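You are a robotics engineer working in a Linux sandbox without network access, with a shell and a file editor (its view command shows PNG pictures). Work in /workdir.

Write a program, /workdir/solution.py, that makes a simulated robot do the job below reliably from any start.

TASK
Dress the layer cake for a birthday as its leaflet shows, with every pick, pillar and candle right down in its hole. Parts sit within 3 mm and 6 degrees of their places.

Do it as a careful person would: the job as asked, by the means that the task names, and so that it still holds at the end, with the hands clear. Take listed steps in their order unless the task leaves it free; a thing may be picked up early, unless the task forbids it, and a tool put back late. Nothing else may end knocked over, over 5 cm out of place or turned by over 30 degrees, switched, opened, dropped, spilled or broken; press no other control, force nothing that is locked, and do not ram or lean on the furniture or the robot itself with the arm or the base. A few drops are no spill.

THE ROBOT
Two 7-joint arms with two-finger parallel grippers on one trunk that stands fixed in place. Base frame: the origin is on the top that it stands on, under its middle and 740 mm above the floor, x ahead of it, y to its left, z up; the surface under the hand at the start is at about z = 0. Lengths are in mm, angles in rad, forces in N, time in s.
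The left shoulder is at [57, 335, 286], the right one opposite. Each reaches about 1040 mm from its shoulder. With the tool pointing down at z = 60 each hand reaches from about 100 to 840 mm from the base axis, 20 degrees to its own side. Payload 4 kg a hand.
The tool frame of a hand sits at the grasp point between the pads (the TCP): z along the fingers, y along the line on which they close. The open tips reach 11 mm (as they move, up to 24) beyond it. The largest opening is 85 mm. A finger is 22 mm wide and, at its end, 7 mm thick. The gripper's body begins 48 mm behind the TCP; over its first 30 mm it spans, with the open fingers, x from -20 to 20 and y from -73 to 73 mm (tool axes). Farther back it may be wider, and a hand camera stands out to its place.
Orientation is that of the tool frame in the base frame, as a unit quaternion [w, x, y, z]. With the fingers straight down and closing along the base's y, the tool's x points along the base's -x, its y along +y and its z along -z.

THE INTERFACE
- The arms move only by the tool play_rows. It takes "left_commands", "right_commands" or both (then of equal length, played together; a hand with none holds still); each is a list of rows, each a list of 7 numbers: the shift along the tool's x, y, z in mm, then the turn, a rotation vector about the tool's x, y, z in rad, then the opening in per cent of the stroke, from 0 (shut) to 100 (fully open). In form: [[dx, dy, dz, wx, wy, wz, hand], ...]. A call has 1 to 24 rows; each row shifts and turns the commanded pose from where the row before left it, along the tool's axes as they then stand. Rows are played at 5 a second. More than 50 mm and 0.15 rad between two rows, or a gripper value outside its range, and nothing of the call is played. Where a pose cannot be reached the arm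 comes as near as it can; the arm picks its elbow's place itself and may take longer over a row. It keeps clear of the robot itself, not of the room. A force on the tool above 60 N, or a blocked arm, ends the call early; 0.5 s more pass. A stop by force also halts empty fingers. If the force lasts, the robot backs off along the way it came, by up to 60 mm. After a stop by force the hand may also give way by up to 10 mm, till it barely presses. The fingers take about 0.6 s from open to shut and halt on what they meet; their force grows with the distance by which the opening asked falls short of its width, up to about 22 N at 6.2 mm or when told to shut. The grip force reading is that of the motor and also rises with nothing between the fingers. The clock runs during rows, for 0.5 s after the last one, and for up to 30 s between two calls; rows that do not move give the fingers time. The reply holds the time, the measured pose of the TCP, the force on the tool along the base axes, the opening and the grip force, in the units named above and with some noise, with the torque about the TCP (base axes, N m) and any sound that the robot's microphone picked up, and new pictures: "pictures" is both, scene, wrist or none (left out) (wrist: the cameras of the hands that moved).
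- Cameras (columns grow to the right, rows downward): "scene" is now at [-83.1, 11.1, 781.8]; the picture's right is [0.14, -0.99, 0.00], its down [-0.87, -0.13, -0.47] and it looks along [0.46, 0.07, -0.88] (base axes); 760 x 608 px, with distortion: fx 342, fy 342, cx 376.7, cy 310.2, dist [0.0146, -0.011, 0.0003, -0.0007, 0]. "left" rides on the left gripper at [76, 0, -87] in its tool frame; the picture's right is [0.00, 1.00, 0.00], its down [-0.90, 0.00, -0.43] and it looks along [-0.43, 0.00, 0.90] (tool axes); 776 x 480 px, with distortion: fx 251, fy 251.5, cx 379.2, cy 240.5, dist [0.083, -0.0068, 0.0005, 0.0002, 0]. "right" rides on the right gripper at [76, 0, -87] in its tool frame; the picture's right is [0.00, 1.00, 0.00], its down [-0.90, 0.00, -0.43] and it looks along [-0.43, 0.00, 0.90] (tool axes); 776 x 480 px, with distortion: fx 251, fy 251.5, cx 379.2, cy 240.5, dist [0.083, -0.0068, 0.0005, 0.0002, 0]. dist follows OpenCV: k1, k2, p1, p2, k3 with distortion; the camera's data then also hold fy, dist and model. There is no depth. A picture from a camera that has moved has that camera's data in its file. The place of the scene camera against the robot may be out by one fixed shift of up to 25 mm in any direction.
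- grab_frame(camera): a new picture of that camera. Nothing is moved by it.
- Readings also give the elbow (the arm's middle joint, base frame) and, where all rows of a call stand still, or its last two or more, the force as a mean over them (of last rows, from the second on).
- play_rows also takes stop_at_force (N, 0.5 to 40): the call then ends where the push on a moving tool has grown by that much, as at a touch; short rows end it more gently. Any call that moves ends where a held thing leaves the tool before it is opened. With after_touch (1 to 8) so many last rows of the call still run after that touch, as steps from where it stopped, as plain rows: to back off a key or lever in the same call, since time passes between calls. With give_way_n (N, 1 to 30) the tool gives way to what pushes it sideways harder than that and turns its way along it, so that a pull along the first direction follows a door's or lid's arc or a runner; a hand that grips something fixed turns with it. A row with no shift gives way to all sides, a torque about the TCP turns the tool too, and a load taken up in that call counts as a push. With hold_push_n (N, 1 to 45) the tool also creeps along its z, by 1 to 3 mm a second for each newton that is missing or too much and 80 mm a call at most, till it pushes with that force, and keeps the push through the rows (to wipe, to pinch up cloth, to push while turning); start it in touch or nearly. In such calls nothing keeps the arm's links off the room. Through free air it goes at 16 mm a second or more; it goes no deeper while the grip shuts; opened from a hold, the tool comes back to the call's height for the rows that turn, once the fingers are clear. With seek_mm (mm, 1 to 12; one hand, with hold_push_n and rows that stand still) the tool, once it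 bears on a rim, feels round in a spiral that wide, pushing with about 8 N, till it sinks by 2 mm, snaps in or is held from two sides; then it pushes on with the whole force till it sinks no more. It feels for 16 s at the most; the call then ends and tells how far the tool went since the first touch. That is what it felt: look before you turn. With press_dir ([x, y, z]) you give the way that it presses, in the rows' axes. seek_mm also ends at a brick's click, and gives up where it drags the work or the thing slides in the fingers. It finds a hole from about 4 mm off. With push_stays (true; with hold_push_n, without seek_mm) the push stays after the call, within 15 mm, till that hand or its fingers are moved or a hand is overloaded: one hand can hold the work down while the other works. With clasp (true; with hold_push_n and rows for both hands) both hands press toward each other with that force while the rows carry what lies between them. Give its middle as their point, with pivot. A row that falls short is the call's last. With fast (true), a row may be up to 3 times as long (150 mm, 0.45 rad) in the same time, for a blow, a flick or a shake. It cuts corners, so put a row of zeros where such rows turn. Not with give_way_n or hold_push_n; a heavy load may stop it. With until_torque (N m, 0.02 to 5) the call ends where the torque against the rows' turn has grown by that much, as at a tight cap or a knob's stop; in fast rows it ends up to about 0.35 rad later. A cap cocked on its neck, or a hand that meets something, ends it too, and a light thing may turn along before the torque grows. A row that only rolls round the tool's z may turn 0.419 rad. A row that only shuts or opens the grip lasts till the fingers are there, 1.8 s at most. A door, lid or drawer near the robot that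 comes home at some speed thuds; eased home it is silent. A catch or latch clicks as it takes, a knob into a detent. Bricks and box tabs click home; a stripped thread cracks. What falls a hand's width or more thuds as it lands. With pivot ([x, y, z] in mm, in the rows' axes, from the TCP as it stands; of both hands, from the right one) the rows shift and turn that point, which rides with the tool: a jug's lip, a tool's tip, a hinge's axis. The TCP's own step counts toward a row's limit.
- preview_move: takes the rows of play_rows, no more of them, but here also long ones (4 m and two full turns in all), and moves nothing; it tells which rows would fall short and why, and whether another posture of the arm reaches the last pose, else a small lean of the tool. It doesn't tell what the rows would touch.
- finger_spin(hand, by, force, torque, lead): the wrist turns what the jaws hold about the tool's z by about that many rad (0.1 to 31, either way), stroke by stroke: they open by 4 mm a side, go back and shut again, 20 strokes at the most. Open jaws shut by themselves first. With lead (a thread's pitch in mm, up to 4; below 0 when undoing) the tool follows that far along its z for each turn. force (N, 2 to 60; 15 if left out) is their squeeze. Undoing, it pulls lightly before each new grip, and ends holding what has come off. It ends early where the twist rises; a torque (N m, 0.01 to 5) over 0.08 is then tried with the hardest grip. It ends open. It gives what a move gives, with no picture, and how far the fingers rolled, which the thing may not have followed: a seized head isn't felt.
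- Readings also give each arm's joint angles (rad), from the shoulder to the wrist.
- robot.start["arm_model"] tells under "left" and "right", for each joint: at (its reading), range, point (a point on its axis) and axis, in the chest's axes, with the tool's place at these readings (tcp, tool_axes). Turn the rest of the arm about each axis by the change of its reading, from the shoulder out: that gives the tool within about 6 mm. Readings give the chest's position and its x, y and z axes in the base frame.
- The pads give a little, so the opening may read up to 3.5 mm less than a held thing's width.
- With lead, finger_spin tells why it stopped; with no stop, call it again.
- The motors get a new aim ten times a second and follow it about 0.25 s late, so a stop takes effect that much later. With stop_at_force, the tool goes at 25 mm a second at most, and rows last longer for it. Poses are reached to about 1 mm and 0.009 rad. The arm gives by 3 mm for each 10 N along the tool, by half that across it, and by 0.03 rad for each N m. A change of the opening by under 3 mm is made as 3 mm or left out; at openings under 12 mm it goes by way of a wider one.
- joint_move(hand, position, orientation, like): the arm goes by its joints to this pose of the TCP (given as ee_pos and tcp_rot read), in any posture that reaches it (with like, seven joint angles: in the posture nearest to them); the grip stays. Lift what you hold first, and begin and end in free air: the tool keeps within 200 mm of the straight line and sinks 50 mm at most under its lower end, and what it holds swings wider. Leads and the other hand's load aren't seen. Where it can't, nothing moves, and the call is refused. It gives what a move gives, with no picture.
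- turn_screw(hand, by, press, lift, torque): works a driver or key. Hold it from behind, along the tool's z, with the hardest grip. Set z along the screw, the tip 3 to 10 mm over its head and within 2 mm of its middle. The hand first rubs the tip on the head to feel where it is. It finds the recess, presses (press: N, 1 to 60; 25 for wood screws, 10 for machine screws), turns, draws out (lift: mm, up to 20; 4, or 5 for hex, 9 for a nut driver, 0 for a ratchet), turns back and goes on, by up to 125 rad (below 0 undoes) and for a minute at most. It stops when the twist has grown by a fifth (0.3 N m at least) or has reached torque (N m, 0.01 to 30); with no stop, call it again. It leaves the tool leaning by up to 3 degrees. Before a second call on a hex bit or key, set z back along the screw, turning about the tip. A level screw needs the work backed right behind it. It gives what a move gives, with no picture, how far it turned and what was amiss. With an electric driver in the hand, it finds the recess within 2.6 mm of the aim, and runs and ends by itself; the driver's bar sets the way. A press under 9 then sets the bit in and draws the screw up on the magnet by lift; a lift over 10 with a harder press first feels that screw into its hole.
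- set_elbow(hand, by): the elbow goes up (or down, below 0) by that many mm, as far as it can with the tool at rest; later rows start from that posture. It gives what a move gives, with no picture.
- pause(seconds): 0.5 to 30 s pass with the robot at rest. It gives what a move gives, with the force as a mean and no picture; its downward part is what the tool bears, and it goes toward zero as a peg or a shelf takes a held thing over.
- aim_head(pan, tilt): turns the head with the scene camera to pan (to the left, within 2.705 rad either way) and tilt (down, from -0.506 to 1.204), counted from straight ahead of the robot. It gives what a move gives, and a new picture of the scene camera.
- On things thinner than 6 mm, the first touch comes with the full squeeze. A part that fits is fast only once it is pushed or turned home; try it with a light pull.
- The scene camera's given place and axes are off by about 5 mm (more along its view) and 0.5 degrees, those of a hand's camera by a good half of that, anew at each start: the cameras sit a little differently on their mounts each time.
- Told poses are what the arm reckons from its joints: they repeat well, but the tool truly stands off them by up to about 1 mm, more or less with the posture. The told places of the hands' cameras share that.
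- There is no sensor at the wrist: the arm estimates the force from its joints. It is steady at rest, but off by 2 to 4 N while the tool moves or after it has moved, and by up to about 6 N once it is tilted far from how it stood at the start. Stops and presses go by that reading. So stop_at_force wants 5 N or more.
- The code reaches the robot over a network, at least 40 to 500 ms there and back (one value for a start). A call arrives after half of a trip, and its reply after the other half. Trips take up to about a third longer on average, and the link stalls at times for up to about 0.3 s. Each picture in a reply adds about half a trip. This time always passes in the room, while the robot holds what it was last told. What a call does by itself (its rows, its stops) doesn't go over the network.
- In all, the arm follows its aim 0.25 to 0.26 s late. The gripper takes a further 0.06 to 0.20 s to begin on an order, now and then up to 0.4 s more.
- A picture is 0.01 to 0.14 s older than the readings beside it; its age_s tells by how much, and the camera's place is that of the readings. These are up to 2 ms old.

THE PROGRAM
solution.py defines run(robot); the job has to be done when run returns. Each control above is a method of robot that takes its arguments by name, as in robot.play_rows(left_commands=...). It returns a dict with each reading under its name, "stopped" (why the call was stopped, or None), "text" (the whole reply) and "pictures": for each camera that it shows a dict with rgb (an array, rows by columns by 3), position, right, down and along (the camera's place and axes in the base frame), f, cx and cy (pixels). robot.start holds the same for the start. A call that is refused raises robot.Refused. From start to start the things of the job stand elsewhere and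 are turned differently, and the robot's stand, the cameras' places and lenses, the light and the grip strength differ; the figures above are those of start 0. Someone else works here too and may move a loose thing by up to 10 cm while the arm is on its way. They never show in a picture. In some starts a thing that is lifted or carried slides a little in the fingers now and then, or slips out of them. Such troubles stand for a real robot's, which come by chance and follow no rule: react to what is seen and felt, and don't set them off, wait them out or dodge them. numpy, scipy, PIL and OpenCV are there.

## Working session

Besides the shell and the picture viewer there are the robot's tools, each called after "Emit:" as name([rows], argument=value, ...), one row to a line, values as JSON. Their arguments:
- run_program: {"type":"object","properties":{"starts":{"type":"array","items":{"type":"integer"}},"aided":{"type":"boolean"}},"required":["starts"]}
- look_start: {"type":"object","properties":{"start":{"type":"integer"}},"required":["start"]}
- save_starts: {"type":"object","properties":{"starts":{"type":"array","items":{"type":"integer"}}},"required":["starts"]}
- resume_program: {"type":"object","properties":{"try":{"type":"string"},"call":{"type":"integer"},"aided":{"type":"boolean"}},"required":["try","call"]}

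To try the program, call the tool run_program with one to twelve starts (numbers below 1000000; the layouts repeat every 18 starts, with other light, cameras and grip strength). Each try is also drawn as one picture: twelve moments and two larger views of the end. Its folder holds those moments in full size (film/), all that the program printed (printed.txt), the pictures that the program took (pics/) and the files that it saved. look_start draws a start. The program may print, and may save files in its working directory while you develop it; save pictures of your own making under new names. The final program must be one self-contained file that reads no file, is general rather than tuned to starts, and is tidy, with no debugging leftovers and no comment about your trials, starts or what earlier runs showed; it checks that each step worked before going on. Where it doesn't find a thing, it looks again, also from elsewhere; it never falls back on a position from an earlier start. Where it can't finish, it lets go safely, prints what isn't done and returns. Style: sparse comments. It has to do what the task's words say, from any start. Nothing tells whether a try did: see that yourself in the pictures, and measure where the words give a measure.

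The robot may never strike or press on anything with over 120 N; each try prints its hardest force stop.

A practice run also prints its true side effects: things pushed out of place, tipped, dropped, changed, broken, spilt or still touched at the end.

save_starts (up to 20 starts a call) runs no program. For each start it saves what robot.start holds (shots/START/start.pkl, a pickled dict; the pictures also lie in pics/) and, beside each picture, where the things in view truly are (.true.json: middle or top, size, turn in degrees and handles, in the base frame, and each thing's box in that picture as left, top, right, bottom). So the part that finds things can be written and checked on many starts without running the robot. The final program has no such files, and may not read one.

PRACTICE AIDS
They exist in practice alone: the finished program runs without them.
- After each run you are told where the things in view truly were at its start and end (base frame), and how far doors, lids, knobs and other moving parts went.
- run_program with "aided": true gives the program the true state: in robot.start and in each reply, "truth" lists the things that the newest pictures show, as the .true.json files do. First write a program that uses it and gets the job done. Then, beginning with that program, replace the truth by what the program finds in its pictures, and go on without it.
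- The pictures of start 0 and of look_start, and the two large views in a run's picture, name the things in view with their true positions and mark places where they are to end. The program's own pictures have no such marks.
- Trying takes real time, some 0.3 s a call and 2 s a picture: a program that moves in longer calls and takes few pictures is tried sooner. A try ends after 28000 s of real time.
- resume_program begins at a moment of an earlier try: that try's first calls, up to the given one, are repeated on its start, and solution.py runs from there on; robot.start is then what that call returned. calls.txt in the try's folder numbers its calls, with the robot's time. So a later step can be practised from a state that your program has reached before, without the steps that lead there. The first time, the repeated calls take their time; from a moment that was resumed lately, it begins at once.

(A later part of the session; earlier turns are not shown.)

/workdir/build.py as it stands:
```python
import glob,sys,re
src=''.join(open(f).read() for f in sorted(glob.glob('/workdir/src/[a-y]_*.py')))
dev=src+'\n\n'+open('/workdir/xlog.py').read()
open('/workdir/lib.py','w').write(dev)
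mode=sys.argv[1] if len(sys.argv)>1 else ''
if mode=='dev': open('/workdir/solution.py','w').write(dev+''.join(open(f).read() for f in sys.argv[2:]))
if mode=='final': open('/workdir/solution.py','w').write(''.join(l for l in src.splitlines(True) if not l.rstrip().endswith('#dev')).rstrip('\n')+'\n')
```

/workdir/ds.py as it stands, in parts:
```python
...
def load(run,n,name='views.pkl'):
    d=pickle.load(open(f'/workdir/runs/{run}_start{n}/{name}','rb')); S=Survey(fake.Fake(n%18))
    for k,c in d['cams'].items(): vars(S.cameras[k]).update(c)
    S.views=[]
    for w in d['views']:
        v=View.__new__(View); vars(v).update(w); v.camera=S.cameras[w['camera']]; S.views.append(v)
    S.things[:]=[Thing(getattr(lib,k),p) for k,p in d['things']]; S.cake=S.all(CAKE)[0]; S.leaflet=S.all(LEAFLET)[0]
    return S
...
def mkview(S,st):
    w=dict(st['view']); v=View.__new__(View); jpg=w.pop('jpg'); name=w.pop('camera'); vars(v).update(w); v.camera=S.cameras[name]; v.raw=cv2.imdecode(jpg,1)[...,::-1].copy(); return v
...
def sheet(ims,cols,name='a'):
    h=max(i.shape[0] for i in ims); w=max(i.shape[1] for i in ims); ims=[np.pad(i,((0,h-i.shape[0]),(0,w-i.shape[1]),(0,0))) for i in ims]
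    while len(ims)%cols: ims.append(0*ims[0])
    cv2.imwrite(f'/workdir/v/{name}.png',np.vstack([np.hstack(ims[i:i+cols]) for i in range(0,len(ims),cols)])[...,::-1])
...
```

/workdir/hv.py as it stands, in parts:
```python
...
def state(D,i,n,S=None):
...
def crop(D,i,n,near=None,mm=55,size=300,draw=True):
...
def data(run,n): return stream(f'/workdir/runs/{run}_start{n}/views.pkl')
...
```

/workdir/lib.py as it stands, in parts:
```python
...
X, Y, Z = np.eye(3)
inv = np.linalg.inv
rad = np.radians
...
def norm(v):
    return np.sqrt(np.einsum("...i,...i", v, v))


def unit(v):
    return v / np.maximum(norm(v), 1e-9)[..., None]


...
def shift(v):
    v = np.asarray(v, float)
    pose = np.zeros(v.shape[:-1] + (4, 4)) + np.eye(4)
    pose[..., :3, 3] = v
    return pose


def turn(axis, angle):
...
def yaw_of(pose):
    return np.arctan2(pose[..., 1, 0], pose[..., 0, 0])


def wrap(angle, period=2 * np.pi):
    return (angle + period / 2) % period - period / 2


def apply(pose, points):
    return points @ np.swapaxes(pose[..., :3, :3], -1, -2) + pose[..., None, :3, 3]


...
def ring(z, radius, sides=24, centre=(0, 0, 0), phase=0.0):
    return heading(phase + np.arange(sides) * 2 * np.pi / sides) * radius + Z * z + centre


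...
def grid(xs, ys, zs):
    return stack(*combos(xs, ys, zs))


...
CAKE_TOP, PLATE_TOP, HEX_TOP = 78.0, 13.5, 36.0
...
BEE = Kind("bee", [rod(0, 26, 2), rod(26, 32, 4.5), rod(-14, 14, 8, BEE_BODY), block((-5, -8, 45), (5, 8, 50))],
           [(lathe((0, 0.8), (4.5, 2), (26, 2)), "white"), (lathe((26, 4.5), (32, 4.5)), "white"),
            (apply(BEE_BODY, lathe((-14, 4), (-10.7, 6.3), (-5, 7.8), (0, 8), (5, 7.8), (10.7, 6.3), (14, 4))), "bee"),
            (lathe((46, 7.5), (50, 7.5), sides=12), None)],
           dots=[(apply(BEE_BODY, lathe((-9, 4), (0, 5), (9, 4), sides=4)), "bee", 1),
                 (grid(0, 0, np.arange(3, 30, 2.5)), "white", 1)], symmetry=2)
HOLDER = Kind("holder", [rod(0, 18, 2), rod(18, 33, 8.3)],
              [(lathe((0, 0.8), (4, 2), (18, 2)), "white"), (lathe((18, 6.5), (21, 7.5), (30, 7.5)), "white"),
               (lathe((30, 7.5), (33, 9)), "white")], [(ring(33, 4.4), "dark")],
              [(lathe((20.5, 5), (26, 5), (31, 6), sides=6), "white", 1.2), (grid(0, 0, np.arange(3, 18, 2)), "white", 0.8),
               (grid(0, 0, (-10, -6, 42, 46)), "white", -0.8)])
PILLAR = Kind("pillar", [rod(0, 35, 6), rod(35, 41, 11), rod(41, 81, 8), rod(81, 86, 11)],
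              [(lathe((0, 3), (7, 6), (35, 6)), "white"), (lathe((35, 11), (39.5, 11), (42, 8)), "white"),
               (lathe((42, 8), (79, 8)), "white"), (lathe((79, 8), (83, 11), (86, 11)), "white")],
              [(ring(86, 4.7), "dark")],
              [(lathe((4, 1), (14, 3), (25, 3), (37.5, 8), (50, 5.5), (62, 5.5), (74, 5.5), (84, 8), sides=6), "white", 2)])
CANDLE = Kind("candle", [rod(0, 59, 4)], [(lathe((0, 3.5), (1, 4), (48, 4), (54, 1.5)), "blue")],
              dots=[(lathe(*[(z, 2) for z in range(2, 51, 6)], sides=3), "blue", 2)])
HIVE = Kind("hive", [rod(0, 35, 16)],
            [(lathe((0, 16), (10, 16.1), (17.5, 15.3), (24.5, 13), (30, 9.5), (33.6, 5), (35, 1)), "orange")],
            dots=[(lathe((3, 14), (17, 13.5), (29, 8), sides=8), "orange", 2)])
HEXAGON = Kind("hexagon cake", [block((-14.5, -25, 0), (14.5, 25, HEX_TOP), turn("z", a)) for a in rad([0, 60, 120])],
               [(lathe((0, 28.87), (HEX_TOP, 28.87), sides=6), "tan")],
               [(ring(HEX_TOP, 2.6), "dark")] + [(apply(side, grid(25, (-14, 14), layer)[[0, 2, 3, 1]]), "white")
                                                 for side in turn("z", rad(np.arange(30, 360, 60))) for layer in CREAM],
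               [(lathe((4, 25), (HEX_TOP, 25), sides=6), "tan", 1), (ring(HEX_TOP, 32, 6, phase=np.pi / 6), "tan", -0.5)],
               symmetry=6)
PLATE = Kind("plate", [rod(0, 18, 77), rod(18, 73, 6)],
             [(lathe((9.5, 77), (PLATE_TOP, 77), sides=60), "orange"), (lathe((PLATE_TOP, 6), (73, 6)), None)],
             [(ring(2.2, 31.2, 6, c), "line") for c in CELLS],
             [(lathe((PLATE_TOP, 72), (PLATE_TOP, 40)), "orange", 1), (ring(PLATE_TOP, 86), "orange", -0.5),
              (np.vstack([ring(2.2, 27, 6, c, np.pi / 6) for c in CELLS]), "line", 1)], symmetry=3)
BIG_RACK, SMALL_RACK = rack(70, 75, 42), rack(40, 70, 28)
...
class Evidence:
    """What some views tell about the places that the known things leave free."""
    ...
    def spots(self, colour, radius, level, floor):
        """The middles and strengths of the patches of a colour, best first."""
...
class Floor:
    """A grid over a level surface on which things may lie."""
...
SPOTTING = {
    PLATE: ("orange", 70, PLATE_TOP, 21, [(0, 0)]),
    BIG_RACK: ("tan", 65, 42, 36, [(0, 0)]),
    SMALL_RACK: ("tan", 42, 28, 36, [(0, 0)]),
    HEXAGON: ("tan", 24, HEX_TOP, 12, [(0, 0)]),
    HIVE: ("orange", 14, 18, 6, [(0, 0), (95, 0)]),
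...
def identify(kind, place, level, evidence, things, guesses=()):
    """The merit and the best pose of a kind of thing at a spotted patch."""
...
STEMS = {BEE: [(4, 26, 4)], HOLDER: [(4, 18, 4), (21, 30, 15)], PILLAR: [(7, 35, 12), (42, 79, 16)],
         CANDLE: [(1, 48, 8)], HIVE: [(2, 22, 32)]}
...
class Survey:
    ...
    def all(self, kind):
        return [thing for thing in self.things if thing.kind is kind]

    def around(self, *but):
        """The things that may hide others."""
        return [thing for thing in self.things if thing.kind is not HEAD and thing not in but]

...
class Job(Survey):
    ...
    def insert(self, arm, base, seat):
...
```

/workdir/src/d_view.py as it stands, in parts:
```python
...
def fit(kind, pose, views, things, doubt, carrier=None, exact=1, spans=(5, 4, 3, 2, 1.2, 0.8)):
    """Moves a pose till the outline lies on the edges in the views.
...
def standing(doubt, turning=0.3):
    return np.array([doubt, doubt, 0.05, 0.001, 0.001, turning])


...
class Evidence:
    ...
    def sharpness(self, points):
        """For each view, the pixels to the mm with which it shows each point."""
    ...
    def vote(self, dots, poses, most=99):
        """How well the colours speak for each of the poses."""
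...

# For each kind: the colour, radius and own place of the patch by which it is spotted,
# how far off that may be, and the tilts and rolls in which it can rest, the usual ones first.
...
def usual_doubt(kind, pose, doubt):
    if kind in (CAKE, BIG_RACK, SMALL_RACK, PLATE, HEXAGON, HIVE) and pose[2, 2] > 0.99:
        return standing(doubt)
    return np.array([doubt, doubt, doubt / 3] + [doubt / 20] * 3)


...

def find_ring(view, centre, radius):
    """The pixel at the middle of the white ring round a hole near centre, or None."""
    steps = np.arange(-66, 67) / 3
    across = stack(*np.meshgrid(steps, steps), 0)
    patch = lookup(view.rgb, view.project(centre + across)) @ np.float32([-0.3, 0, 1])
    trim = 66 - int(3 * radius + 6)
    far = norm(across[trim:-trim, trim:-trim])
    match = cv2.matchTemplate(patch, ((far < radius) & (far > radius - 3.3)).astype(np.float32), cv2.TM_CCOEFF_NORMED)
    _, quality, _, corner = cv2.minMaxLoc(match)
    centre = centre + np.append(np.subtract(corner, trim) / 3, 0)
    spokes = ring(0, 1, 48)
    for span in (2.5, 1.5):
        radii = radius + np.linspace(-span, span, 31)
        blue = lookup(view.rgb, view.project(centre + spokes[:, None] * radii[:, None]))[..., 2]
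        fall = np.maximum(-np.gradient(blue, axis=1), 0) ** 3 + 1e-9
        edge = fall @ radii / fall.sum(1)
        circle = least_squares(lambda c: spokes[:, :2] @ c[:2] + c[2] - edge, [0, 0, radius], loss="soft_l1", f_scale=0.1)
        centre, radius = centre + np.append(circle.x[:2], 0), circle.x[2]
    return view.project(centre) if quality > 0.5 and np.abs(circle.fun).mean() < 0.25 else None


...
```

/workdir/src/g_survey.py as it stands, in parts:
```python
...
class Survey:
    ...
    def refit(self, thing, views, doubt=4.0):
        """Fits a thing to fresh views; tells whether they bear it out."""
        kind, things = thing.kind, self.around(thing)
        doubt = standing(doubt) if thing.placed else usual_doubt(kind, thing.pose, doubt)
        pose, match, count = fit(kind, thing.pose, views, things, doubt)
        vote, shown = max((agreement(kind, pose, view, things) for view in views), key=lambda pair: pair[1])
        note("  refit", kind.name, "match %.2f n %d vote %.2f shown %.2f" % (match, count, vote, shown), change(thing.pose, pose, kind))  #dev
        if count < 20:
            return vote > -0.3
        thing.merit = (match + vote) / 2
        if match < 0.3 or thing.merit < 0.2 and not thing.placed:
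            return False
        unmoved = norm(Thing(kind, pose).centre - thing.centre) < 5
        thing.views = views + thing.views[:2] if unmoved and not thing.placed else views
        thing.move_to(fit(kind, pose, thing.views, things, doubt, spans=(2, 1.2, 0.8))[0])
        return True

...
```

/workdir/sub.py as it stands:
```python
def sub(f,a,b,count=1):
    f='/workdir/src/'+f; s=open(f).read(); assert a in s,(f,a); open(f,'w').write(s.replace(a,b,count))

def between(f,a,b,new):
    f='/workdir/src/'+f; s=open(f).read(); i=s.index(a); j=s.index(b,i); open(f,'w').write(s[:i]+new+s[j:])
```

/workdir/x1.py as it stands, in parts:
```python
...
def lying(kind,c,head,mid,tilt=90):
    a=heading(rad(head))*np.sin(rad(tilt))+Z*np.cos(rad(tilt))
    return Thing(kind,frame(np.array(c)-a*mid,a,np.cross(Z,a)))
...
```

```bash
cd /workdir && awk '/== hexagon/{f=1} f' runs/019_start3/log.txt | grep -E "==|closed|felt|free|stopped|seated|STOP|!!" | cut -c1-170 | sed 's/0000000[0-9]*//; s/9999999[0-9]*//' | head -70; grep -h "STOP" runs/019_start*/log.txt | cut -c14-110 | sed 's/row [0-9]*//' | sort | uniq -c | sort -rn | head
```

```text
2290 1250 299 == hexagon cake at [ 256.5 -427.7   18. ] yaw 42 tilt 0 TRUE [ 0.5 -0.3  0. ] yaw 6.0 tilt 0
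2321 1265 302   closed 43.7 [ 0.5 -0.4 -1. ] [-0.7  1.3  0.2] at [ 255.6 -428.7   17.9] yaw 36 tilt 0 TRUE [0.4 0.7 0.1] yaw 6.0 tilt 0
2365 1288 309    free [-1.1 -0.9 -0.6 -2.2 -2.6 -2.3 -2.3 -1.7] [ 0.7  1.1 -1.7] [-0.1 -0.8  0.3]
2370 1293 309    free [-1.7 -0.2  0.6  1.   2. ] [0. 2. 2.] [-0.1 -0.7 -1.4]
2378 1297 313   seated 0.59 n 371 at [352.6   6.9 151.8] yaw -20 tilt 1 TRUE [0.4 1.1 0.2] yaw -52.0 tilt 0
2380 1299 314 == hexagon cake at [ 252.9 -289.8   18. ] yaw 23 tilt 0 TRUE [-0.9  0.8  0. ] yaw -69.0 tilt 0
2413 1312 317   closed 44.5 [ 0.4 -1.2 -1.8] [1.6 0.8 1.8] at [ 250.8 -289.8   17.9] yaw 21 tilt 0 TRUE [ 1.2 -1.2  0.1] yaw -69.0 tilt 0
2464 1341 324    free [-1.1 -1.2 -1.7 -1.8 -1.1 -0.4 -0.4 -1.7] [-0.1  1.6 -1.7] [-0.8  0.5 -0.7]
2469 1346 324    free [-1.1 -1.1 -0.1  0.4  1.5] [-0.8  2.2  1.5] [-0.6  0.7 -2.4]
2475 1350 328   seated 0.65 n 365 at [280.9  -2.7 151.6] yaw -23 tilt 1 TRUE [ 0.1 -0.3  0.4] yaw -112.0 tilt 0
2477 1352 329 == hexagon cake at [ 248.6 -206.7   18. ] yaw 15 tilt 0 TRUE [-0.6  0.7  0. ] yaw -76.0 tilt 0
2505 1366 332   closed 44.5 [-0.6 -0.4 -1.6] [-1.8  1.1  2.1] at [ 247.4 -206.7   17.9] yaw 14 tilt 0 TRUE [ 0.6 -0.3  0.1] yaw -76.0 tilt 0
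2559 1392 341    free [-1.1 -1.3 -1.5 -1.4  0.2  0.4  0.7  1.4] [-1.6  1.2  1.4] [ 0.3 -0.9 -2.3]
2564 1397 341    free [0.6 1.6 1.8 2.7 1.8] [-0.2  1.8  1.8] [ 0.6 -1.  -1.8]
2590 1413 347    free [-0.6 -0.5 -0.8 -0.5 -0.7 -0.1  1.6  2.2] [1.3 1.6 2.2] [ 1.1 -1.8 -2.4]
2592 1414 347 STOP play_rows stopped in row 1 (left hand): the held thing left the tool; the commanded pose is now the measured one
2592 1414 347    felt 2.4 [] [0.8 0.6 0.9] [-0.  0.  0.] stopped in row 1 (left hand): the held thing left the tool; the commanded pose is now the measured one
2596 1417 349 !!  the hexagon cake has slid in the fingers
2608 1422 351 !!  the hexagon cake can't be brought to its place
2626 1430 353 !!  the hexagon cake has to be gripped anew
2647 1441 360 == hexagon cake at [541.7 220.1  18. ] yaw 5 tilt 0 TRUE [0.3 0.9 0. ] yaw 35.0 tilt 0
2666 1452 362 STOP play_rows stopped in row 2 (left hand): the held thing left the tool; the commanded pose is now the measured one
2666 1452 362   closed 45.2 [ 0.3  0.  -0.3] [-0.1 -0.1 -1.6] at [541.6 220.1  17.9] yaw 5 tilt 0 TRUE [-0.6 -0.1  0.1] yaw 35.0 tilt 0
2714 1480 371    free [-1.4 -0.3 -0.4 -0.1  0.3  0.2 -0.1 -0.6] [-0.5  1.3 -0.6] [-1.6  0.5 -0.3]
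2719 1485 371    free [ 0.6 -1.3 -1.5 -1.4 -0.1] [ 0.1  1.9 -0.1] [-1.7  0.4 -0.8]
2747 1503 377    free [-1.2 -1.   0.8  1.   1.2  1.   1.8  1.7] [-0.3  1.   1.7] [-0.8  0.6 -0.8]
2753 1508 377    free [2.5 2.7 2.6 2.7 2.4] [-0.2  1.   2.4] [-0.4  0.6 -1. ]
2784 1529 383    free [-0.4 -0.1 -0.1  0.1  0.1  0.2  0.6  0.2] [-2.2  1.   0.2] [-0.5  0.3 -0.8]
2789 1534 383    free [-0.2  1.1  1.3  1.4  2.2] [-2.6  0.5  2.2] [-0.7  0.  -1. ]
2817 1554 387    free [-4.2 -3.1 -2.9 -1.7 -0.4 -0.7  0.2  0.9] [1.8 1.9 0.9] [-0.4  0.9 -1. ]
2822 1559 387    free [0.7 0.9 0.3 1.1 0.3] [3.1 1.2 0.3] [-0.2  1.1 -1.4]
2830 1563 391   seated 0.47 n 460 at [326.3 -57.3 152.1] yaw -25 tilt 6 TRUE [2.7 0.3 1.9] yaw 7.0 tilt 5
2830 1563 391 !!  the hexagon cake does not sit in its place
2836 1566 392 == hexagon cake at [326.3 -57.3 152.1] yaw -25 tilt 6 TRUE [2.7 0.3 1.9] yaw 7.0 tilt 5
2862 1583 395   closed 45.2 [ 0.3 -0.4 -0.5] [0.  0.1 1.7] at [328.9 -57.7 152.1] yaw -22 tilt 6 TRUE [-0.9 -0.3  1.9] yaw 9.0 tilt 5
2899 1600 404 STOP play_rows stopped in row 1 (right hand): the held thing left the tool; the commanded pose is now the measured one
2899 1600 404 !!  the right arm did not get there: stopped in row 1 (right hand): the held thing left the tool; the commanded pose is now the measured one
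2915 1608 408 == hexagon cake at [ 268.8 -188.8   18. ] yaw 24 tilt 0 TRUE [-1.8 -1.2  0. ] yaw -127.0 tilt 180
2939 1619 410   closed 43.7 [ 0.1 -0.3 -1.4] [0.7 0.9 1. ] at [ 267.3 -188.8   18. ] yaw 23 tilt 0 TRUE [ 0.7 -1.2  0. ] yaw -128.0 tilt 180
2947 1623 411 STOP play_rows stopped in row 4 (left hand): the held thing left the tool; the commanded pose is now the measured one
2947 1623 411 !!  the left arm did not get there: stopped in row 4 (left hand): the held thing left the tool; the commanded pose is now the measured one
2976 1634 417 !!  the hexagon cake can't be made out in the hand
3006 1645 419 !!  the hexagon cake has to be gripped anew
3011 1649 422 == hexagon cake at [536.9 217.   18. ] yaw 31 tilt 0 TRUE [1.1 1.  0. ] yaw -113.0 tilt 180
3016 1652 423 !!  the hexagon cake is not where it was
3031 1661 428 == hexagon cake at [537.5 217.6  18. ] yaw 35 tilt 0 TRUE [0.5 0.4 0. ] yaw -113.0 tilt 180
3054 1673 430   closed 44.9 [ 0.3  0.8 -0.6] [ 0.5 -0.2  0.5] at [537.9 218.7  18. ] yaw 38 tilt 0 TRUE [ 0.1 -0.7  0. ] yaw -112.0 tilt 180
3076 1684 435 !!  the hexagon cake can't be made out in the hand
3105 1696 441 !!  the hexagon cake can't be made out in the hand
3128 1704 443 STOP play_rows stopped in row 11 (left hand): the force on the tool changed by as much as was asked; the commanded pose now lies on the row's line, as far a
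3133 1707 443 !!  the hexagon cake has to be gripped anew
     17  STOP play_rows stopped in  (left hand): the held thing left the tool; the commanded pose is
      6 STOP play_rows stopped in  (right hand): the force on the tool changed by as much as was ask
      6  STOP play_rows stopped in  (right hand): the held thing left the tool; the commanded pose i
      4 STOP play_rows stopped in  (right hand): the force on the tool changed by as much as was as
      3 STOP play_rows stopped in  (left hand): the held thing left the tool; the commanded pose is 
      3 STOP play_rows stopped in  (left hand): the force on the tool changed by as much as was aske
      3 STOP play_rows stopped in  (left hand): the force on the tool changed by as much as was ask
      2 9 STOP play_rows stopped in  (left hand): the held thing left the tool; the commanded pose i
      2 6 STOP play_rows stopped in  (right hand): the held thing left the tool; the commanded pose 
      2 2 STOP play_rows stopped in  (left hand): the held thing left the tool; the commanded pose i
```

```bash
cd /workdir && cat > t/e7.py <<'E'
import sys; sys.path.insert(0,'/workdir')
from hv import *
for n in range(6):
    D=data('019',n); line_=''; lastt=None; cnt=0
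    for i,d in enumerate(D):
        a=next((a for a in d['arms'] if a['held'] is not None and d['things'][a['held']][0]=='HEXAGON'),None)
        if a is None:
            if line_ and cnt<4: print(n,line_[:230]); cnt+=1
            line_=''; continue
        if not d['truth'] or d['t']==lastt: continue
        lastt=d['t']; c=(a['pose']@a['grip'])[:3]@[0,0,18,1]
        t=min((t for t in d['truth'] if 'hexagon' in t['name']),key=lambda t:norm(c-t['centre']),default=None)
        if t is None or norm(c-t['centre'])>25: continue
        l=apply(inv(a['pose']),np.array([t['centre']]))[0]
        if not line_: t0=d['t']; line_='v%d g(%.1f,%.1f) '%(i,*apply(a['grip'],18*Z[None])[0,[0,2]])
        line_+='| %ds %.1f,%.1f t%d w%.1f '%(d['t']-t0,l[0],l[2],t['tilt'],a['width'])
E
python t/e7.py
```

```text
0 v1179 g(-0.2,16.3) | 0s 0.3,17.4 t0 w44.8 | 5s 0.1,23.0 t0 w44.8 | 9s -0.3,22.8 t0 w44.8 | 13s 0.7,24.0 t0 w44.8 | 15s 0.7,23.9 t0 w44.8 | 25s 0.5,23.9 t0 w44.8 | 30s 0.4,23.8 t4 w44.8 | 46s -0.0,20.9 t3 w44.8 
0 v1232 g(0.1,17.5) | 0s 0.8,17.3 t0 w45.1 | 3s 1.0,16.9 t0 w45.1 | 5s 1.0,16.9 t0 w45.1 | 13s 1.0,10.6 t0 w45.1 | 17s 1.3,10.9 t0 w45.1 | 23s 0.4,10.3 t0 w45.1 | 25s 0.4,10.3 t0 w45.1 | 35s 0.8,10.6 t0 w45.1 | 40s 0.3,9.1 t1 w45.1 
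0 v1318 g(0.4,17.3) | 0s -0.1,17.1 t0 w45.1 | 5s -0.2,17.5 t0 w45.1 | 6s -0.2,17.5 t0 w45.1 | 12s -0.2,15.8 t0 w45.1 | 16s -0.3,15.9 t0 w45.1 | 21s 0.0,16.1 t0 w45.1 | 23s 0.0,16.1 t0 w45.1 | 37s 0.5,10.8 t0 w45.1 | 42s 0.8,10.0 t1 
1 v347 g(1.1,18.7) | 0s 1.3,21.2 t0 w45.6 | 10s 1.8,21.3 t0 w45.6 | 13s 1.8,21.3 t0 w45.6 | 29s 2.1,22.0 t0 w45.6 | 34s 2.2,21.4 t2 w45.6 | 61s 0.7,17.2 t5 w45.6 | 68s 0.6,17.3 t0 w45.6 | 73s 0.5,17.2 t2 w45.6 | 91s -1.1,13.1 t5 w45
1 v380 g(0.3,17.3) | 0s 1.2,17.3 t0 w45.1 | 5s 1.3,16.7 t0 w45.1 | 7s 1.2,16.6 t0 w45.1 | 17s 0.6,16.8 t0 w45.1 | 21s 0.6,17.1 t2 w45.1 | 43s 1.6,15.0 t3 w45.1 | 48s 1.4,15.6 t3 w45.1 | 75s 1.1,12.8 t4 w45.6 
1 v398 g(-0.4,17.4) | 0s -0.0,17.4 t0 w44.9 | 5s 0.6,17.9 t1 w44.9 | 8s 0.6,17.9 t1 w44.9 | 16s 0.2,17.1 t1 w44.9 | 21s -0.5,17.3 t1 w44.9 | 27s 0.0,18.0 t0 w44.9 | 32s -0.3,21.8 t1 w44.9 | 34s -0.4,21.8 t1 w44.9 | 44s -0.4,22.0 t1 
1 v443 g(-0.4,18.2) | 0s 0.0,18.8 t0 w45.1 | 6s 0.0,18.5 t0 w45.1 | 8s -0.2,18.1 t0 w45.1 | 21s 0.2,18.6 t0 w45.1 | 26s -0.2,18.3 t3 w45.1 | 51s -0.5,18.2 t2 w45.6 
2 v351 g(0.1,16.8) | 0s 1.7,17.4 t0 w45.2 | 4s 1.1,21.0 t0 w45.2 | 5s 1.1,21.0 t0 w45.2 | 13s 1.0,21.5 t0 w45.2 | 18s 1.4,20.5 t2 w45.2 | 35s 1.3,19.0 t0 w45.2 
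2 v366 g(1.2,17.8) | 0s 3.3,18.1 t0 w45.6 | 9s 6.4,27.0 t4 w45.2 | 11s 6.4,27.0 t4 w45.2 | 20s 6.1,27.1 t4 w45.2 | 25s 5.8,26.7 t1 w45.2 | 48s 4.8,21.9 t5 w45.6 | 54s 5.1,22.6 t1 w45.2 | 59s 5.7,23.1 t2 w45.2 | 78s 4.8,22.3 t4 w45.2
2 v408 g(0.1,17.2) | 0s 0.1,17.9 t0 w45.2 | 5s 0.6,17.3 t0 w45.2 | 6s 0.6,17.3 t0 w45.2 | 15s 0.5,17.8 t0 w45.2 | 36s -0.0,17.3 t0 w45.2 | 58s -0.0,14.1 t0 w45.6 | 64s 0.6,14.5 t1 w45.2 | 86s -0.1,11.4 t0 w45.2 | 92s 0.4,11.4 t3 w45
2 v434 g(0.1,18.1) | 0s 1.7,18.3 t0 w45.6 | 8s 2.1,17.7 t0 w45.6 | 9s 2.1,17.8 t0 w45.6 | 19s 2.6,17.4 t0 w45.6 | 23s 2.6,18.1 t2 w45.6 | 43s 1.9,13.8 t0 w46.4 | 48s 1.7,15.9 t1 w46.0 | 71s 2.2,12.8 t0 w46.0 
3 v302 g(-1.3,18.8) | 0s -1.4,18.5 t0 w43.7 | 5s -3.3,24.6 t1 w43.7 | 7s -3.2,24.5 t1 w43.7 | 19s -3.3,24.7 t1 w43.7 | 24s -3.6,24.3 t2 w43.7 | 45s -3.1,23.5 t1 w44.1 
3 v317 g(-0.4,18.9) | 0s -1.2,19.1 t0 w44.5 | 3s -1.0,19.2 t0 w44.5 | 5s -1.0,19.3 t0 w44.5 | 19s -1.1,18.4 t0 w44.5 | 24s -0.6,18.3 t2 w44.5 | 50s -0.8,17.7 t0 w44.9 
3 v332 g(0.6,18.7) | 0s 0.1,18.5 t0 w44.5 | 9s 0.8,18.4 t0 w44.5 | 12s 0.8,18.3 t0 w44.5 | 24s 0.6,19.0 t0 w44.5 | 29s 0.7,18.1 t3 w44.5 | 34s 0.6,18.7 t3 w44.5 | 55s 0.9,13.3 t5 w44.5 | 61s -0.1,13.1 t3 w44.5 | 66s 0.6,13.4 t4 w44.
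3 v362 g(-0.4,17.5) | 0s -0.0,18.5 t0 w44.9 | 4s -0.4,19.8 t0 w45.2 | 5s -0.4,19.6 t0 w44.9 | 14s -0.7,22.6 t0 w45.2 | 19s 0.1,24.3 t4 w44.9 | 24s -0.8,25.7 t5 w45.2 | 49s 0.2,19.5 t4 w45.2 | 55s -0.1,21.4 t1 w45.2 | 60s 0.1,22.3 t2
4 v421 g(0.1,17.7) | 0s -0.4,17.8 t0 w44.8 | 10s -0.0,18.1 t0 w44.8 | 12s -0.0,18.0 t0 w44.8 | 24s -0.2,17.9 t0 w44.8 | 28s -0.5,17.8 t2 w44.8 | 48s -0.2,15.9 t2 w45.2 
4 v435 g(0.2,17.0) | 0s 0.5,16.5 t0 w43.6 | 7s 0.7,17.6 t0 w43.6 | 9s 0.7,17.6 t0 w43.6 | 19s 0.7,16.7 t0 w43.6 | 25s -0.2,17.2 t0 w43.6 | 35s 0.8,16.6 t0 w43.6 | 41s 0.3,17.4 t0 w43.6 | 44s 0.3,17.4 t0 w43.6 | 54s 0.2,17.1 t0 w43.6
4 v466 g(-0.0,16.8) | 0s 2.1,14.6 t7 w44.5 | 4s 1.8,14.8 t7 w44.5 | 13s 2.9,14.9 t8 w44.5 | 15s 2.9,14.8 t8 w44.5 | 26s 3.1,15.5 t8 w44.5 | 32s 2.4,15.3 t2 w44.5 | 58s 3.5,12.1 t5 w44.5 | 64s 3.1,11.9 t4 w44.5 | 68s 2.8,12.0 t4 w44.
4 v492 g(-0.8,17.8) | 0s -1.6,17.8 t0 w43.6 | 6s -1.2,18.1 t0 w43.6 | 8s -1.2,18.2 t0 w43.6 | 18s -1.4,17.8 t0 w43.6 | 23s -1.4,17.7 t0 w43.6 | 32s -1.5,18.0 t0 w43.6 | 38s -1.3,17.8 t0 w43.6 | 40s -1.3,17.8 t0 w43.6 | 49s -1.0,18.0
5 v370 g(-0.0,17.5) | 0s 0.4,17.6 t0 w44.4 | 9s 0.4,20.2 t0 w44.4 | 10s 0.4,20.2 t0 w44.4 | 18s 0.2,20.1 t0 w44.4 | 23s -0.4,20.5 t4 w44.4 | 39s -0.7,17.0 t5 w44.4 | 44s -0.4,16.8 t3 w44.4 | 49s -0.4,16.5 t3 w44.4 | 56s 0.2,17.2 t2 
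5 v393 g(0.2,17.5) | 0s 0.2,17.4 t0 w45.3 | 11s 1.5,16.9 t1 w45.3 | 13s 1.0,16.6 t1 w45.3 | 22s 0.7,16.6 t1 w45.3 | 27s 1.3,16.9 t1 w45.3 | 34s 1.3,16.9 t0 w45.3 | 38s 0.6,24.3 t0 w45.3 | 40s 0.6,24.4 t0 w45.3 | 47s 0.4,24.6 t1 w45.
5 v424 g(0.1,17.1) | 0s 1.1,17.0 t6 w45.3 | 4s 0.5,16.5 t4 w45.3 | 9s -0.3,17.0 t5 w45.3 | 11s -0.3,17.1 t5 w45.3 | 21s -0.6,17.3 t5 w45.3 | 25s -0.6,17.3 t2 w45.3 | 45s -0.6,14.0 t4 w45.3 | 51s 0.3,13.6 t3 w45.3 | 55s -0.7,13.8 t3 
```

```bash
cd /workdir && for n in 0 1 2 3 4 5; do echo "-- $n: picks $(grep -c '== bee' runs/019_start$n/log.txt) pushes $(grep -c '  push ' runs/019_start$n/log.txt)"; grep -h '!!' runs/019_start$n/log.txt | cut -c14-75 | grep -v hexagon| sed 's/!! *//' | sort | uniq -c | sort -rn | head -9 | tr -s ' ' | tr '\n' ';'; echo; done
```

```text
-- 0: picks 22 pushes 6
 5 the bee can't be gripped where it is; 4 the bee can't be brought to its place; 2 the bee is not where it was; 2 the bee has to be gripped anew; 2 the bee has slid in the fingers; 2 1 the left arm did not get there: stopped in row 12 (left ; 2 the bee has to be gripped anew; 2 the bee can't be brought to its place; 1 the bee does not sit in its place;
-- 1: picks 21 pushes 9
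 8 the bee can't be gripped where it is; 4 the fingers missed the holder; 4 the candle does not sit in its place; 2 the bee lies otherwise than it seemed; 2 the bee can't be made out in the hand; 2 the holder is not where it was; 1 the left arm did not get there: stopped in row 12 (left ha; 1 the fingers missed the bee; 1 the bee is not where it was;
-- 2: picks 34 pushes 17
 16 the bee can't be gripped where it is; 8 the fingers missed the holder; 6 the fingers missed the bee; 5 the bee lies otherwise than it seemed; 2 the bee can't be brought to its place; 2 the holder is not where it was; 2 the holder has to be gripped anew; 2 the holder can't be brought to its place; 2 the candle does not sit in its place;
-- 3: picks 24 pushes 6
 7 the bee lies otherwise than it seemed; 6 the bee can't be gripped where it is; 5 the right arm did not get there: None; 2 the bee can't be brought to its place; 1 the bee has to be gripped anew; 1 the bee has slid in the fingers; 1 the right arm did not get there: stopped in row 1 (right ; 1 the plate does not go into its place; 1 the left arm did not get there: stopped in row 4 (left ha;
-- 4: picks 23 pushes 4
 4 the fingers missed the bee; 4 the bee can't be gripped where it is; 4 the bee can't be got at; 3 the bee lies otherwise than it seemed; 2 the plate does not sit in its place; 1 the bee is not where it was; 1 the bee does not sit in its place; 1 the bee does not go into its place; 1 the right arm did not get there: stopped in row 3 (right ;
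-- 5: picks 45 pushes 13
 17 the bee can't be got at; 10 the bee can't be gripped where it is; 9 the bee lies otherwise than it seemed; 1 the right arm did not get there: stopped in row 13 (right ; 1 the left arm was stopped: stopped (left hand): the arm was; 1 the left arm did not get there: stopped in row 6 (left han; 1 the left arm did not get there: stopped in row 4 (left han; 1 the bee is not where it was; 1 the right arm did not get there: stopped in row 3 (right ;
```

```bash
cd /workdir && cat > t/e8.py <<'E'
import sys; sys.path.insert(0,'/workdir')
from hv import *
# close views of bees, with truth, undrawn
ims=[]
for n in (3,1,2):
    D=data('019',n); cand=[]
    for i,d in enumerate(D[:300]):
        if d['view']['camera']=='scene' or any(a['held'] is not None for a in d['arms']): continue
        eye=d['view']['told'][:3,3]
        for k,p,pl in d['things']:
            if k=='BEE':
                c=(p@[0,0,39,1])[:3]; l=inv(d['view']['told'])@np.r_[c,1]
                if l[2]>50 and abs(l[0])<.7*l[2] and -0.7*l[2]<l[1]<0.02*l[2]: cand.append((norm(eye-c),i,c,pl,unit(inv(p)[:3]@np.r_[eye,1]-[0,0,39])))
    cand.sort(key=lambda c:c[0]); got=[]
    for dist,i,c,pl,e in cand:
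        if all(norm(np.abs(e)*[1,1,np.sign(e[2])]-g)>.35 for g in got) and len(got)<5:
            got.append(np.abs(e)*[1,1,np.sign(e[2])]); im=crop(D,i,n,c,28,300,False); cv2.putText(im,'%d %s'%(dist,e.round(1)),(2,290),0,.45,(255,0,0),1); ims.append(im)
sheet(ims,5)
E
python t/e8.py
```

```text
(no output)
```

View /workdir/v/a.png

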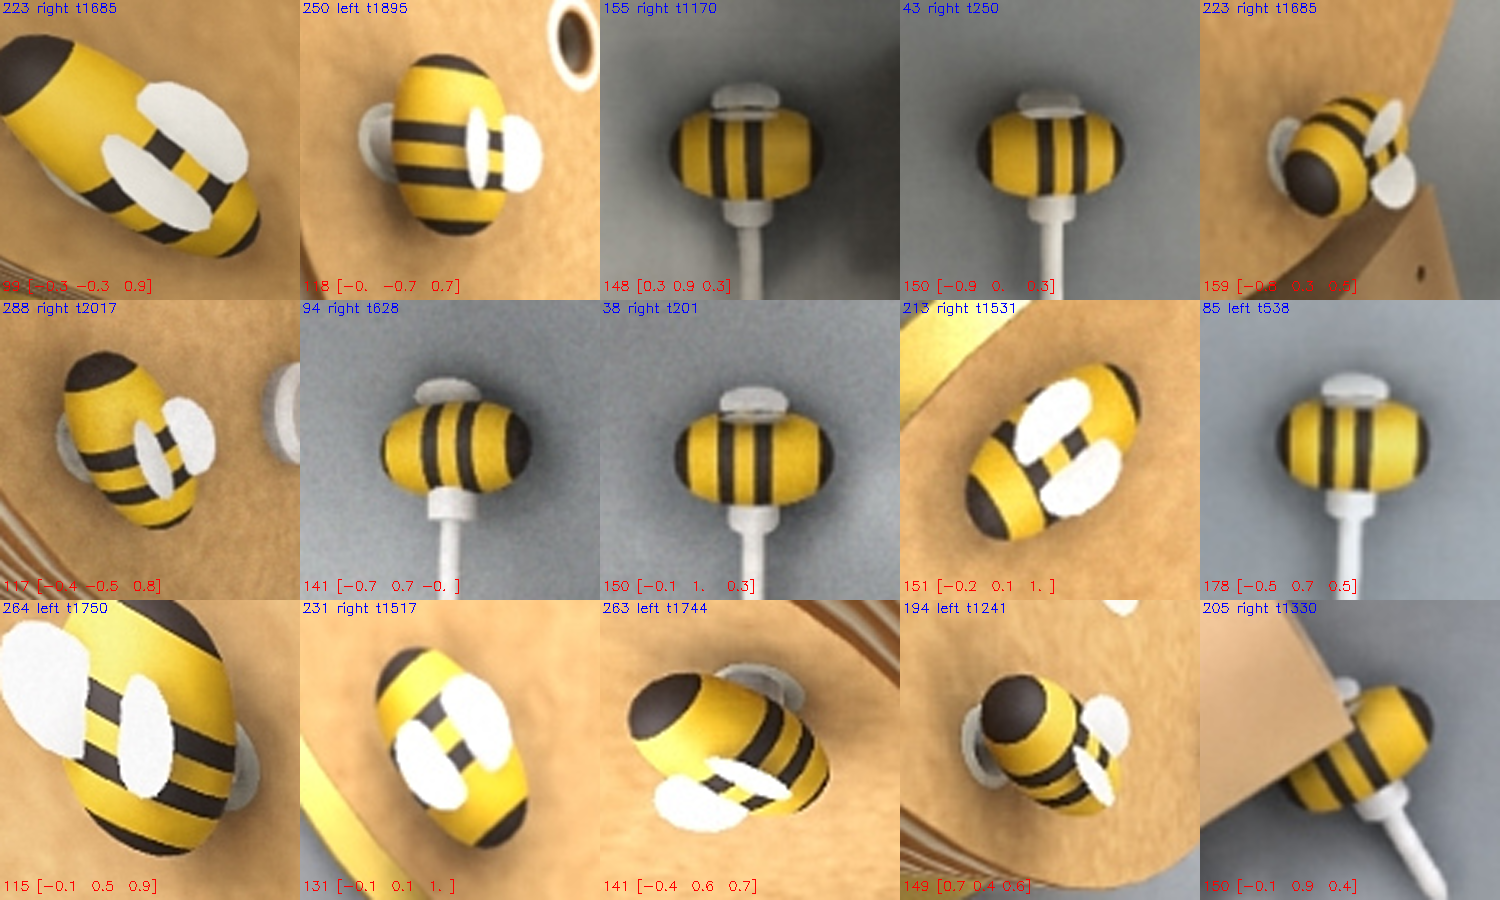

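```bash
cd /workdir && cat > t/e9.py <<'E'
import sys; sys.path.insert(0,'/workdir')
from hv import *
for n in range(6):
    D=data('019',n); out=[]; last=None
    for i,d in enumerate(D):
        a=next((a for a in d['arms'] if a['held'] is not None and d['things'][a['held']][0]=='BEE' and a['width']>12),None)
        if a is None or not d['truth']:
            if a is None: last=None
            continue
        P=a['pose']@a['grip']; c=P[:3]@[0,0,23.5,1]
        if P[2,2]<.95: continue
        t=min((t for t in d['truth'] if 'bee' in t['name']),key=lambda t:norm(c-t['centre']),default=None)
        if t is None or norm(c-t['centre'])>9 or t['tilt']>12: continue
        v=(int(round(wrap(t['yaw']-np.degrees(yaw_of(a['pose'])),180))),int(round(wrap(t['yaw']-np.degrees(yaw_of(P)),180))))
        if last is None: out.append('| v%d w%.1f'%(i,a['width']))
        if last is None or abs(v[0]-last[0])>1 or abs(v[1]-last[1])>1: out.append('%d/%d'%v); last=v
    print(n,' '.join(out)[:700])
E
python t/e9.py
```

```text
0 | v119 w16.0 0/0 | v682 w16.0 0/0 0/-2 | v867 w16.0 0/1 0/-1 0/2 0/4 0/7 0/9 0/12 0/10
1 | v99 w16.1 0/0 0/-2 0/-6 | v204 w16.1 0/1 0/-3 0/-7 0/-9
2 | v93 w16.0 -1/-1 0/-3 | v188 w16.0 0/0
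3 | v32 w15.6 0/0 | v63 w16.0 0/0 | v144 w16.0 0/0 0/-2
4 | v72 w20.0 -22/-21 -21/-18 -21/-14 0/10 0/3 | v161 w16.0 0/0 0/-2 | v195 w16.0 1/1 0/-2
5 | v45 w15.6 0/0
```

```bash
cd /workdir && cp -r src src_019 && cat > t/mkset.py <<'E'
# dataset of close views of lying parts with truth
import sys; sys.path.insert(0,'/workdir')
from hv import *
KN={'sugar bee':'BEE','candle holder':'HOLDER','cake pillar':'PILLAR'}
out=[]
for run,n in [('019',k) for k in range(6)]+[('012',k) for k in range(72,78)]+[('013',87),('013',90),('016',12)]:
    D=data(run,n); groups={}
    for i,d in enumerate(D):
        if 'view' not in d or d['view']['camera']=='scene' or not d['truth'] or any(a['held'] is not None for a in d['arms']) or i<13: continue
        for t in d['truth']:
            if t['name'] in KN and t['centre'][2]<30 and t['tilt']>30:
                c=np.array(t['centre']); l=inv(d['view']['told'])@np.r_[c,1]
                if l[2]>60 and abs(l[0])<.9*l[2] and -0.8*l[2]<l[1]<0.1*l[2] and norm(l[:3])<270 and unit(d['view']['told'][:3,3]-c)[2]>.5:
                    groups.setdefault((t['name'],tuple(t['centre']),t['tilt'],t['yaw']),[]).append((i,d['view']['told'][:3,3]))
    for (name,c,tilt,yaw),vs in groups.items():
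        got=[]
        for i,e in vs:
            if all(norm(unit(e-c)-unit(g-c))>.3 for _,g in got) and len(got)<3: got.append((i,e))
        out.append(dict(run=run,n=n,kind=KN[name],centre=np.array(c),tilt=tilt,yaw=yaw,ids=[i for i,_ in got],recs=[D[i] for i,_ in got]))
pickle.dump(out,open('t/lying.pkl','wb'))
import collections; print(collections.Counter((o['kind'],len(o['recs'])) for o in out))
E
python t/mkset.py; cat > t/bl.py <<'E'
# benchmark of lying parts
import sys,time; sys.path.insert(0,'/workdir')
from hv import *
MID={'BEE':23.5,'HOLDER':16.5,'PILLAR':43}
def setup(o,k=3):
    S=state(o['recs'],len(o['recs'])-1,o['n']); views=[mkview(S,r) for r in o['recs'][:k]]
    kind=getattr(lib,o['kind']); near=[t for t in S.things if t.kind in STEMS and norm(t.centre-o['centre'])<14]
    return S,kind,views,S.around(*near)
def solve(o,k):
    S,kind,views,things=setup(o,k); ev=Evidence(views,things); col,rad_,spot,_,_=SPOTTING[kind]
    fl=Floor(0,lambda c:norm(c[...,:2]-o['centre'][:2])<40)
    sp=[p for p,s in ev.spots(col,rad_,min(rad_,9),fl) if norm((p-o['centre'])[:2])<(22 if kind is not PILLAR else 40)]
    if not sp: return 0,None,views,things
    m,p=identify(kind,sp[0],0,ev,things); return m,p,views,things
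def err(o,p):
    e=apply(p,MID[o['kind']]*Z[None])[0]-o['centre']; return e,np.degrees(np.arccos(p[2,2].clip(-1,1)))-o['tilt']
if __name__=='__main__':
    kind,k=sys.argv[1],int(sys.argv[2]); O=[o for o in pickle.load(open('t/lying.pkl','rb'))]
    good=[];bad=[];t0=time.time()
    for j,o in enumerate(O):
        if o['kind']!=kind or len(o['recs'])<k: continue
        m,p,_,_=solve(o,k)
        if p is None: bad.append('%d:none'%j); continue
        e,dt=err(o,p)
        if norm(e)<2.6 and abs(dt)<7: good.append(m)
        else: bad.append('%d:m%.2f e%.0f t%d/%d'%(j,m,norm(e),o['tilt']+dt,o['tilt']))
    print(kind,k,'good',len(good),'merit',np.percentile(good,[0,10,50,90]).round(2),'bad',len(bad),'%.0fs'%(time.time()-t0)); print('  ',' | '.join(bad))
E
(python t/bl.py BEE 1; python t/bl.py HOLDER 1) & (python t/bl.py BEE 2; python t/bl.py HOLDER 2); wait
```

```text
Counter({('BEE', 3): 33, ('HOLDER', 3): 29, ('BEE', 1): 24, ('BEE', 2): 19, ('HOLDER', 1): 19, ('PILLAR', 3): 12, ('HOLDER', 2): 9, ('PILLAR', 1): 5, ('PILLAR', 2): 1})
BEE 2 good 41 merit [0.47 0.59 0.74 0.77] bad 11 18s
   14:m0.69 e3 t135/135 | 31:m0.41 e1 t65/95 | 33:m0.36 e7 t105/90 | 40:m0.36 e4 t90/95 | 81:m0.65 e3 t79/79 | 84:m0.48 e6 t91/135 | 109:m0.48 e1 t75/95 | 128:m0.55 e3 t133/135 | 136:m0.69 e3 t89/90 | 138:m0.72 e3 t89/90 | 142:none
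BEE 1 good 38 merit [0.4  0.54 0.66 0.71] bad 38 20s
   5:m0.66 e3 t91/90 | 7:m0.69 e3 t85/90 | 8:m0.51 e0 t97/90 | 9:m0.69 e4 t87/90 | 14:m0.66 e7 t85/135 | 19:m0.70 e5 t77/90 | 21:m0.71 e3 t87/90 | 28:m0.65 e2 t86/79 | 31:m0.42 e5 t90/95 | 32:m0.72 e3 t83/90 | 33:m0.33 e2 t72/90 | 34:m0.54 e5 t89/90 | 35:m0.73 e2 t99/79 | 36:m0.69 e5 t90/90 | 39:m0.69 e5 t81/90 | 40:m0.29 e3 t102/95 | 41:m0.72 e3 t87/90 | 42:m0.65 e7 t72/79 | 58:m0.66 e5 t89/90 | 59:m0.57 e7 t86/90 | 62:m0.60 e6 t90/90 | 64:m0.74 e3 t89/90 | 84:m0.54 e6 t88/135 | 88:m0.60 e4 t92/90 | 103:m0.65 e5 t137/135 | 105:m0.74 e3 t89/90 | 109:m0.32 e6 t96/95 | 110:m0.66 e3 t87/90 | 111:m0.38 e4 t81/70 | 113:m0.57 e2 t90/79 | 118:m0.69 e3 t89/90 | 124:m0.67 e1 t97/90 | 128:m0.60 e7 t94/135 | 131:m0.61 e5 t90/90 | 136:m0.50 e5 t89/90 | 142:none | 147:m0.65 e5 t91/90 | 149:m0.68 e3 t89/90
HOLDER 2 good 29 merit [0.33 0.51 0.67 0.76] bad 9 9s
   26:m0.64 e1 t97/90 | 38:m0.52 e5 t76/90 | 49:m0.54 e2 t104/90 | 50:m0.68 e2 t79/90 | 60:m0.81 e3 t93/90 | 69:none | 82:m0.40 e3 t73/90 | 94:m0.34 e13 t172/95 | 143:none
HOLDER 1 good 33 merit [0.32 0.44 0.63 0.73] bad 24 10s
   3:m0.53 e5 t94/90 | 17:m0.69 e5 t89/90 | 26:m0.46 e6 t95/90 | 30:m0.71 e1 t78/90 | 38:m0.47 e5 t75/90 | 44:m0.52 e3 t87/90 | 45:m0.58 e3 t62/90 | 52:m0.64 e3 t104/90 | 53:m0.58 e3 t94/90 | 54:m0.43 e7 t90/90 | 55:m0.60 e6 t89/90 | 56:m0.67 e2 t75/90 | 60:m0.69 e3 t72/90 | 68:m0.45 e2 t81/90 | 74:m0.29 e4 t72/90 | 82:none | 94:m0.34 e13 t172/95 | 98:m0.42 e3 t88/90 | 101:m0.66 e1 t82/90 | 107:m0.56 e5 t111/90 | 117:m0.63 e5 t89/90 | 119:m0.69 e4 t95/90 | 137:m0.45 e12 t66/90 | 145:m0.16 e13 t109/90
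```

```bash
cd /workdir && cat sub.py | head -20 && python - <<'E'
from sub import *
between('d_view.py','# For each kind: the colour, radius and own place','def find_ring','''# For each kind: the colour, radius and own place of the patch by which it is spotted, how far off that may be,
# and the ways in which it can rest, the usual ones first: tilt, roll and the height of the patch.
SPOTTING = {
    PLATE: ("orange", 70, PLATE_TOP, 21, [(0, 0, PLATE_TOP)]),
    BIG_RACK: ("tan", 65, 42, 36, [(0, 0, 42)]),
    SMALL_RACK: ("tan", 42, 28, 36, [(0, 0, 28)]),
    HEXAGON: ("tan", 24, HEX_TOP, 12, [(0, 0, HEX_TOP)]),
    HIVE: ("orange", 14, 18, 6, [(0, 0, 18), (95, 0, 15.3)]),
    BEE: ("bee", 9, 39, 6, [(90, 90, 8), (79, 90, 8.5), (135, 90, 8), (180, 0, 8), (70, 0, 14.3), (90, 0, 14)]),
    PILLAR: ("white", 10, 55, 30, [(91.4, 0, 10.6)]),
    HOLDER: ("white", 7, 25, 6, [(90, 0, 7.6), (180, 0, 8)]),
    CANDLE: ("blue", 6, 25, 18, [(90, 0, 4)]),
}


def resting_poses(kind, level):
    """The ways a thing can rest on a surface, with its spotted patch above the origin, and the number of each way."""
    _, _, spot, _, rests = SPOTTING[kind]
    poses = []
    for tilt, roll, up in rests:
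        period = 360 if tilt % 180 else 360 / (kind.symmetry or 360)
        lying = shift((level + up) * Z) @ turn("y", rad(tilt)) @ turn("z", rad(roll)) @ shift(-spot * Z)
        poses.append(turn("z", rad(np.arange(0, period, min(15, 350 / kind.radius)))) @ lying)
    return np.concatenate(poses), np.repeat(np.arange(len(poses)), [len(turns) for turns in poses])


def identify(kind, place, level, evidence, things, guesses=()):
    """The merit and the best pose of a kind of thing at a spotted patch."""
    def judge(pose, doubt, rarity):
        pose, match, count = fit(kind, pose, views, things, doubt)
        return (match + evidence.vote(kind.dots, pose[None], 3)[0]) / 2 * count / (count + 15) - rarity, pose

    _, radius, spot, window, rests = SPOTTING[kind]
    sharp = evidence.sharpness(place * [1, 1, 0] + ring(level + min(radius, spot), radius, 8)).mean(1)
    views = [evidence.views[i] for i in np.argsort(-sharp)[:4] if sharp[i] > 0.4 * sharp.max()]
    steps = np.linspace(-window, window, min(2 * window // 3 + 1, 13))
    poses, ways = resting_poses(kind, level)
    poses = (shift(grid(steps, steps, 0) + place * [1, 1, 0])[:, None] @ poses).reshape(-1, 4, 4)
    ways = np.resize(ways, len(poses))
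    votes = evidence.vote(kind.dots, poses, 3) - 0.02 * ways
    found = [(0, None)] + [judge(pose, standing(4), 0.02) for pose in guesses]
    for _ in range(2 + len(rests)):
        best = votes.argmax()
        if votes[best] > 0.05:
            found.append(judge(poses[best], standing(4), 0.008 * ways[best]))
        votes[(ways == ways[best]) & (norm(poses[:, :3, 2] - poses[best, :3, 2]) < 0.5)] = -1
    found.sort(key=lambda pair: -pair[0])
    if kind in (BEE, HOLDER, PILLAR, CANDLE) and found[0][0] < 0.6:
        found += [judge(pose, np.array([4, 4, 2, 0.3, 0.3, 0.3]), 0.08) for _, pose in found[:3] if pose is not None]
    return max(found, key=lambda pair: pair[0])


''')
sub('g_survey.py','doubt = standing(doubt) if thing.placed else usual_doubt(kind, thing.pose, doubt)','doubt = standing(doubt, 0.004 if thing.placed else 0.3)')
E
python build.py; (python t/bl.py BEE 1; python t/bl.py HOLDER 1) & (python t/bl.py BEE 2; python t/bl.py HOLDER 2); wait
```

```text
def sub(f,a,b,count=1):
    f='/workdir/src/'+f; s=open(f).read(); assert a in s,(f,a); open(f,'w').write(s.replace(a,b,count))

def between(f,a,b,new):
    f='/workdir/src/'+f; s=open(f).read(); i=s.index(a); j=s.index(b,i); open(f,'w').write(s[:i]+new+s[j:])
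BEE 1 good 61 merit [0.4  0.51 0.65 0.69] bad 15 22s
   14:m0.63 e11 t89/135 | 21:m0.68 e3 t79/90 | 31:m0.39 e3 t89/95 | 33:m0.25 e1 t72/90 | 35:m0.71 e2 t90/79 | 40:m0.28 e17 t69/95 | 42:m0.59 e3 t70/79 | 77:m0.66 e4 t79/90 | 100:m0.55 e3 t79/90 | 103:m0.64 e12 t89/135 | 109:m0.41 e5 t89/95 | 111:m0.33 e5 t90/70 | 128:m0.57 e12 t90/135 | 142:none | 146:m0.56 e5 t79/70
BEE 2 good 46 merit [0.39 0.54 0.72 0.76] bad 6 24s
   31:m0.35 e1 t70/95 | 33:m0.48 e3 t79/90 | 40:m0.32 e7 t79/95 | 81:m0.62 e3 t79/79 | 109:m0.43 e6 t79/95 | 142:none
HOLDER 1 good 51 merit [0.3  0.42 0.6  0.72] bad 6 13s
   6:m0.50 e3 t90/90 | 68:m0.37 e1 t82/90 | 74:m0.29 e3 t89/90 | 82:none | 94:m0.35 e3 t89/95 | 145:none
HOLDER 2 good 35 merit [0.32 0.45 0.65 0.77] bad 3 12s
   69:none | 94:m0.35 e3 t89/95 | 143:none
```

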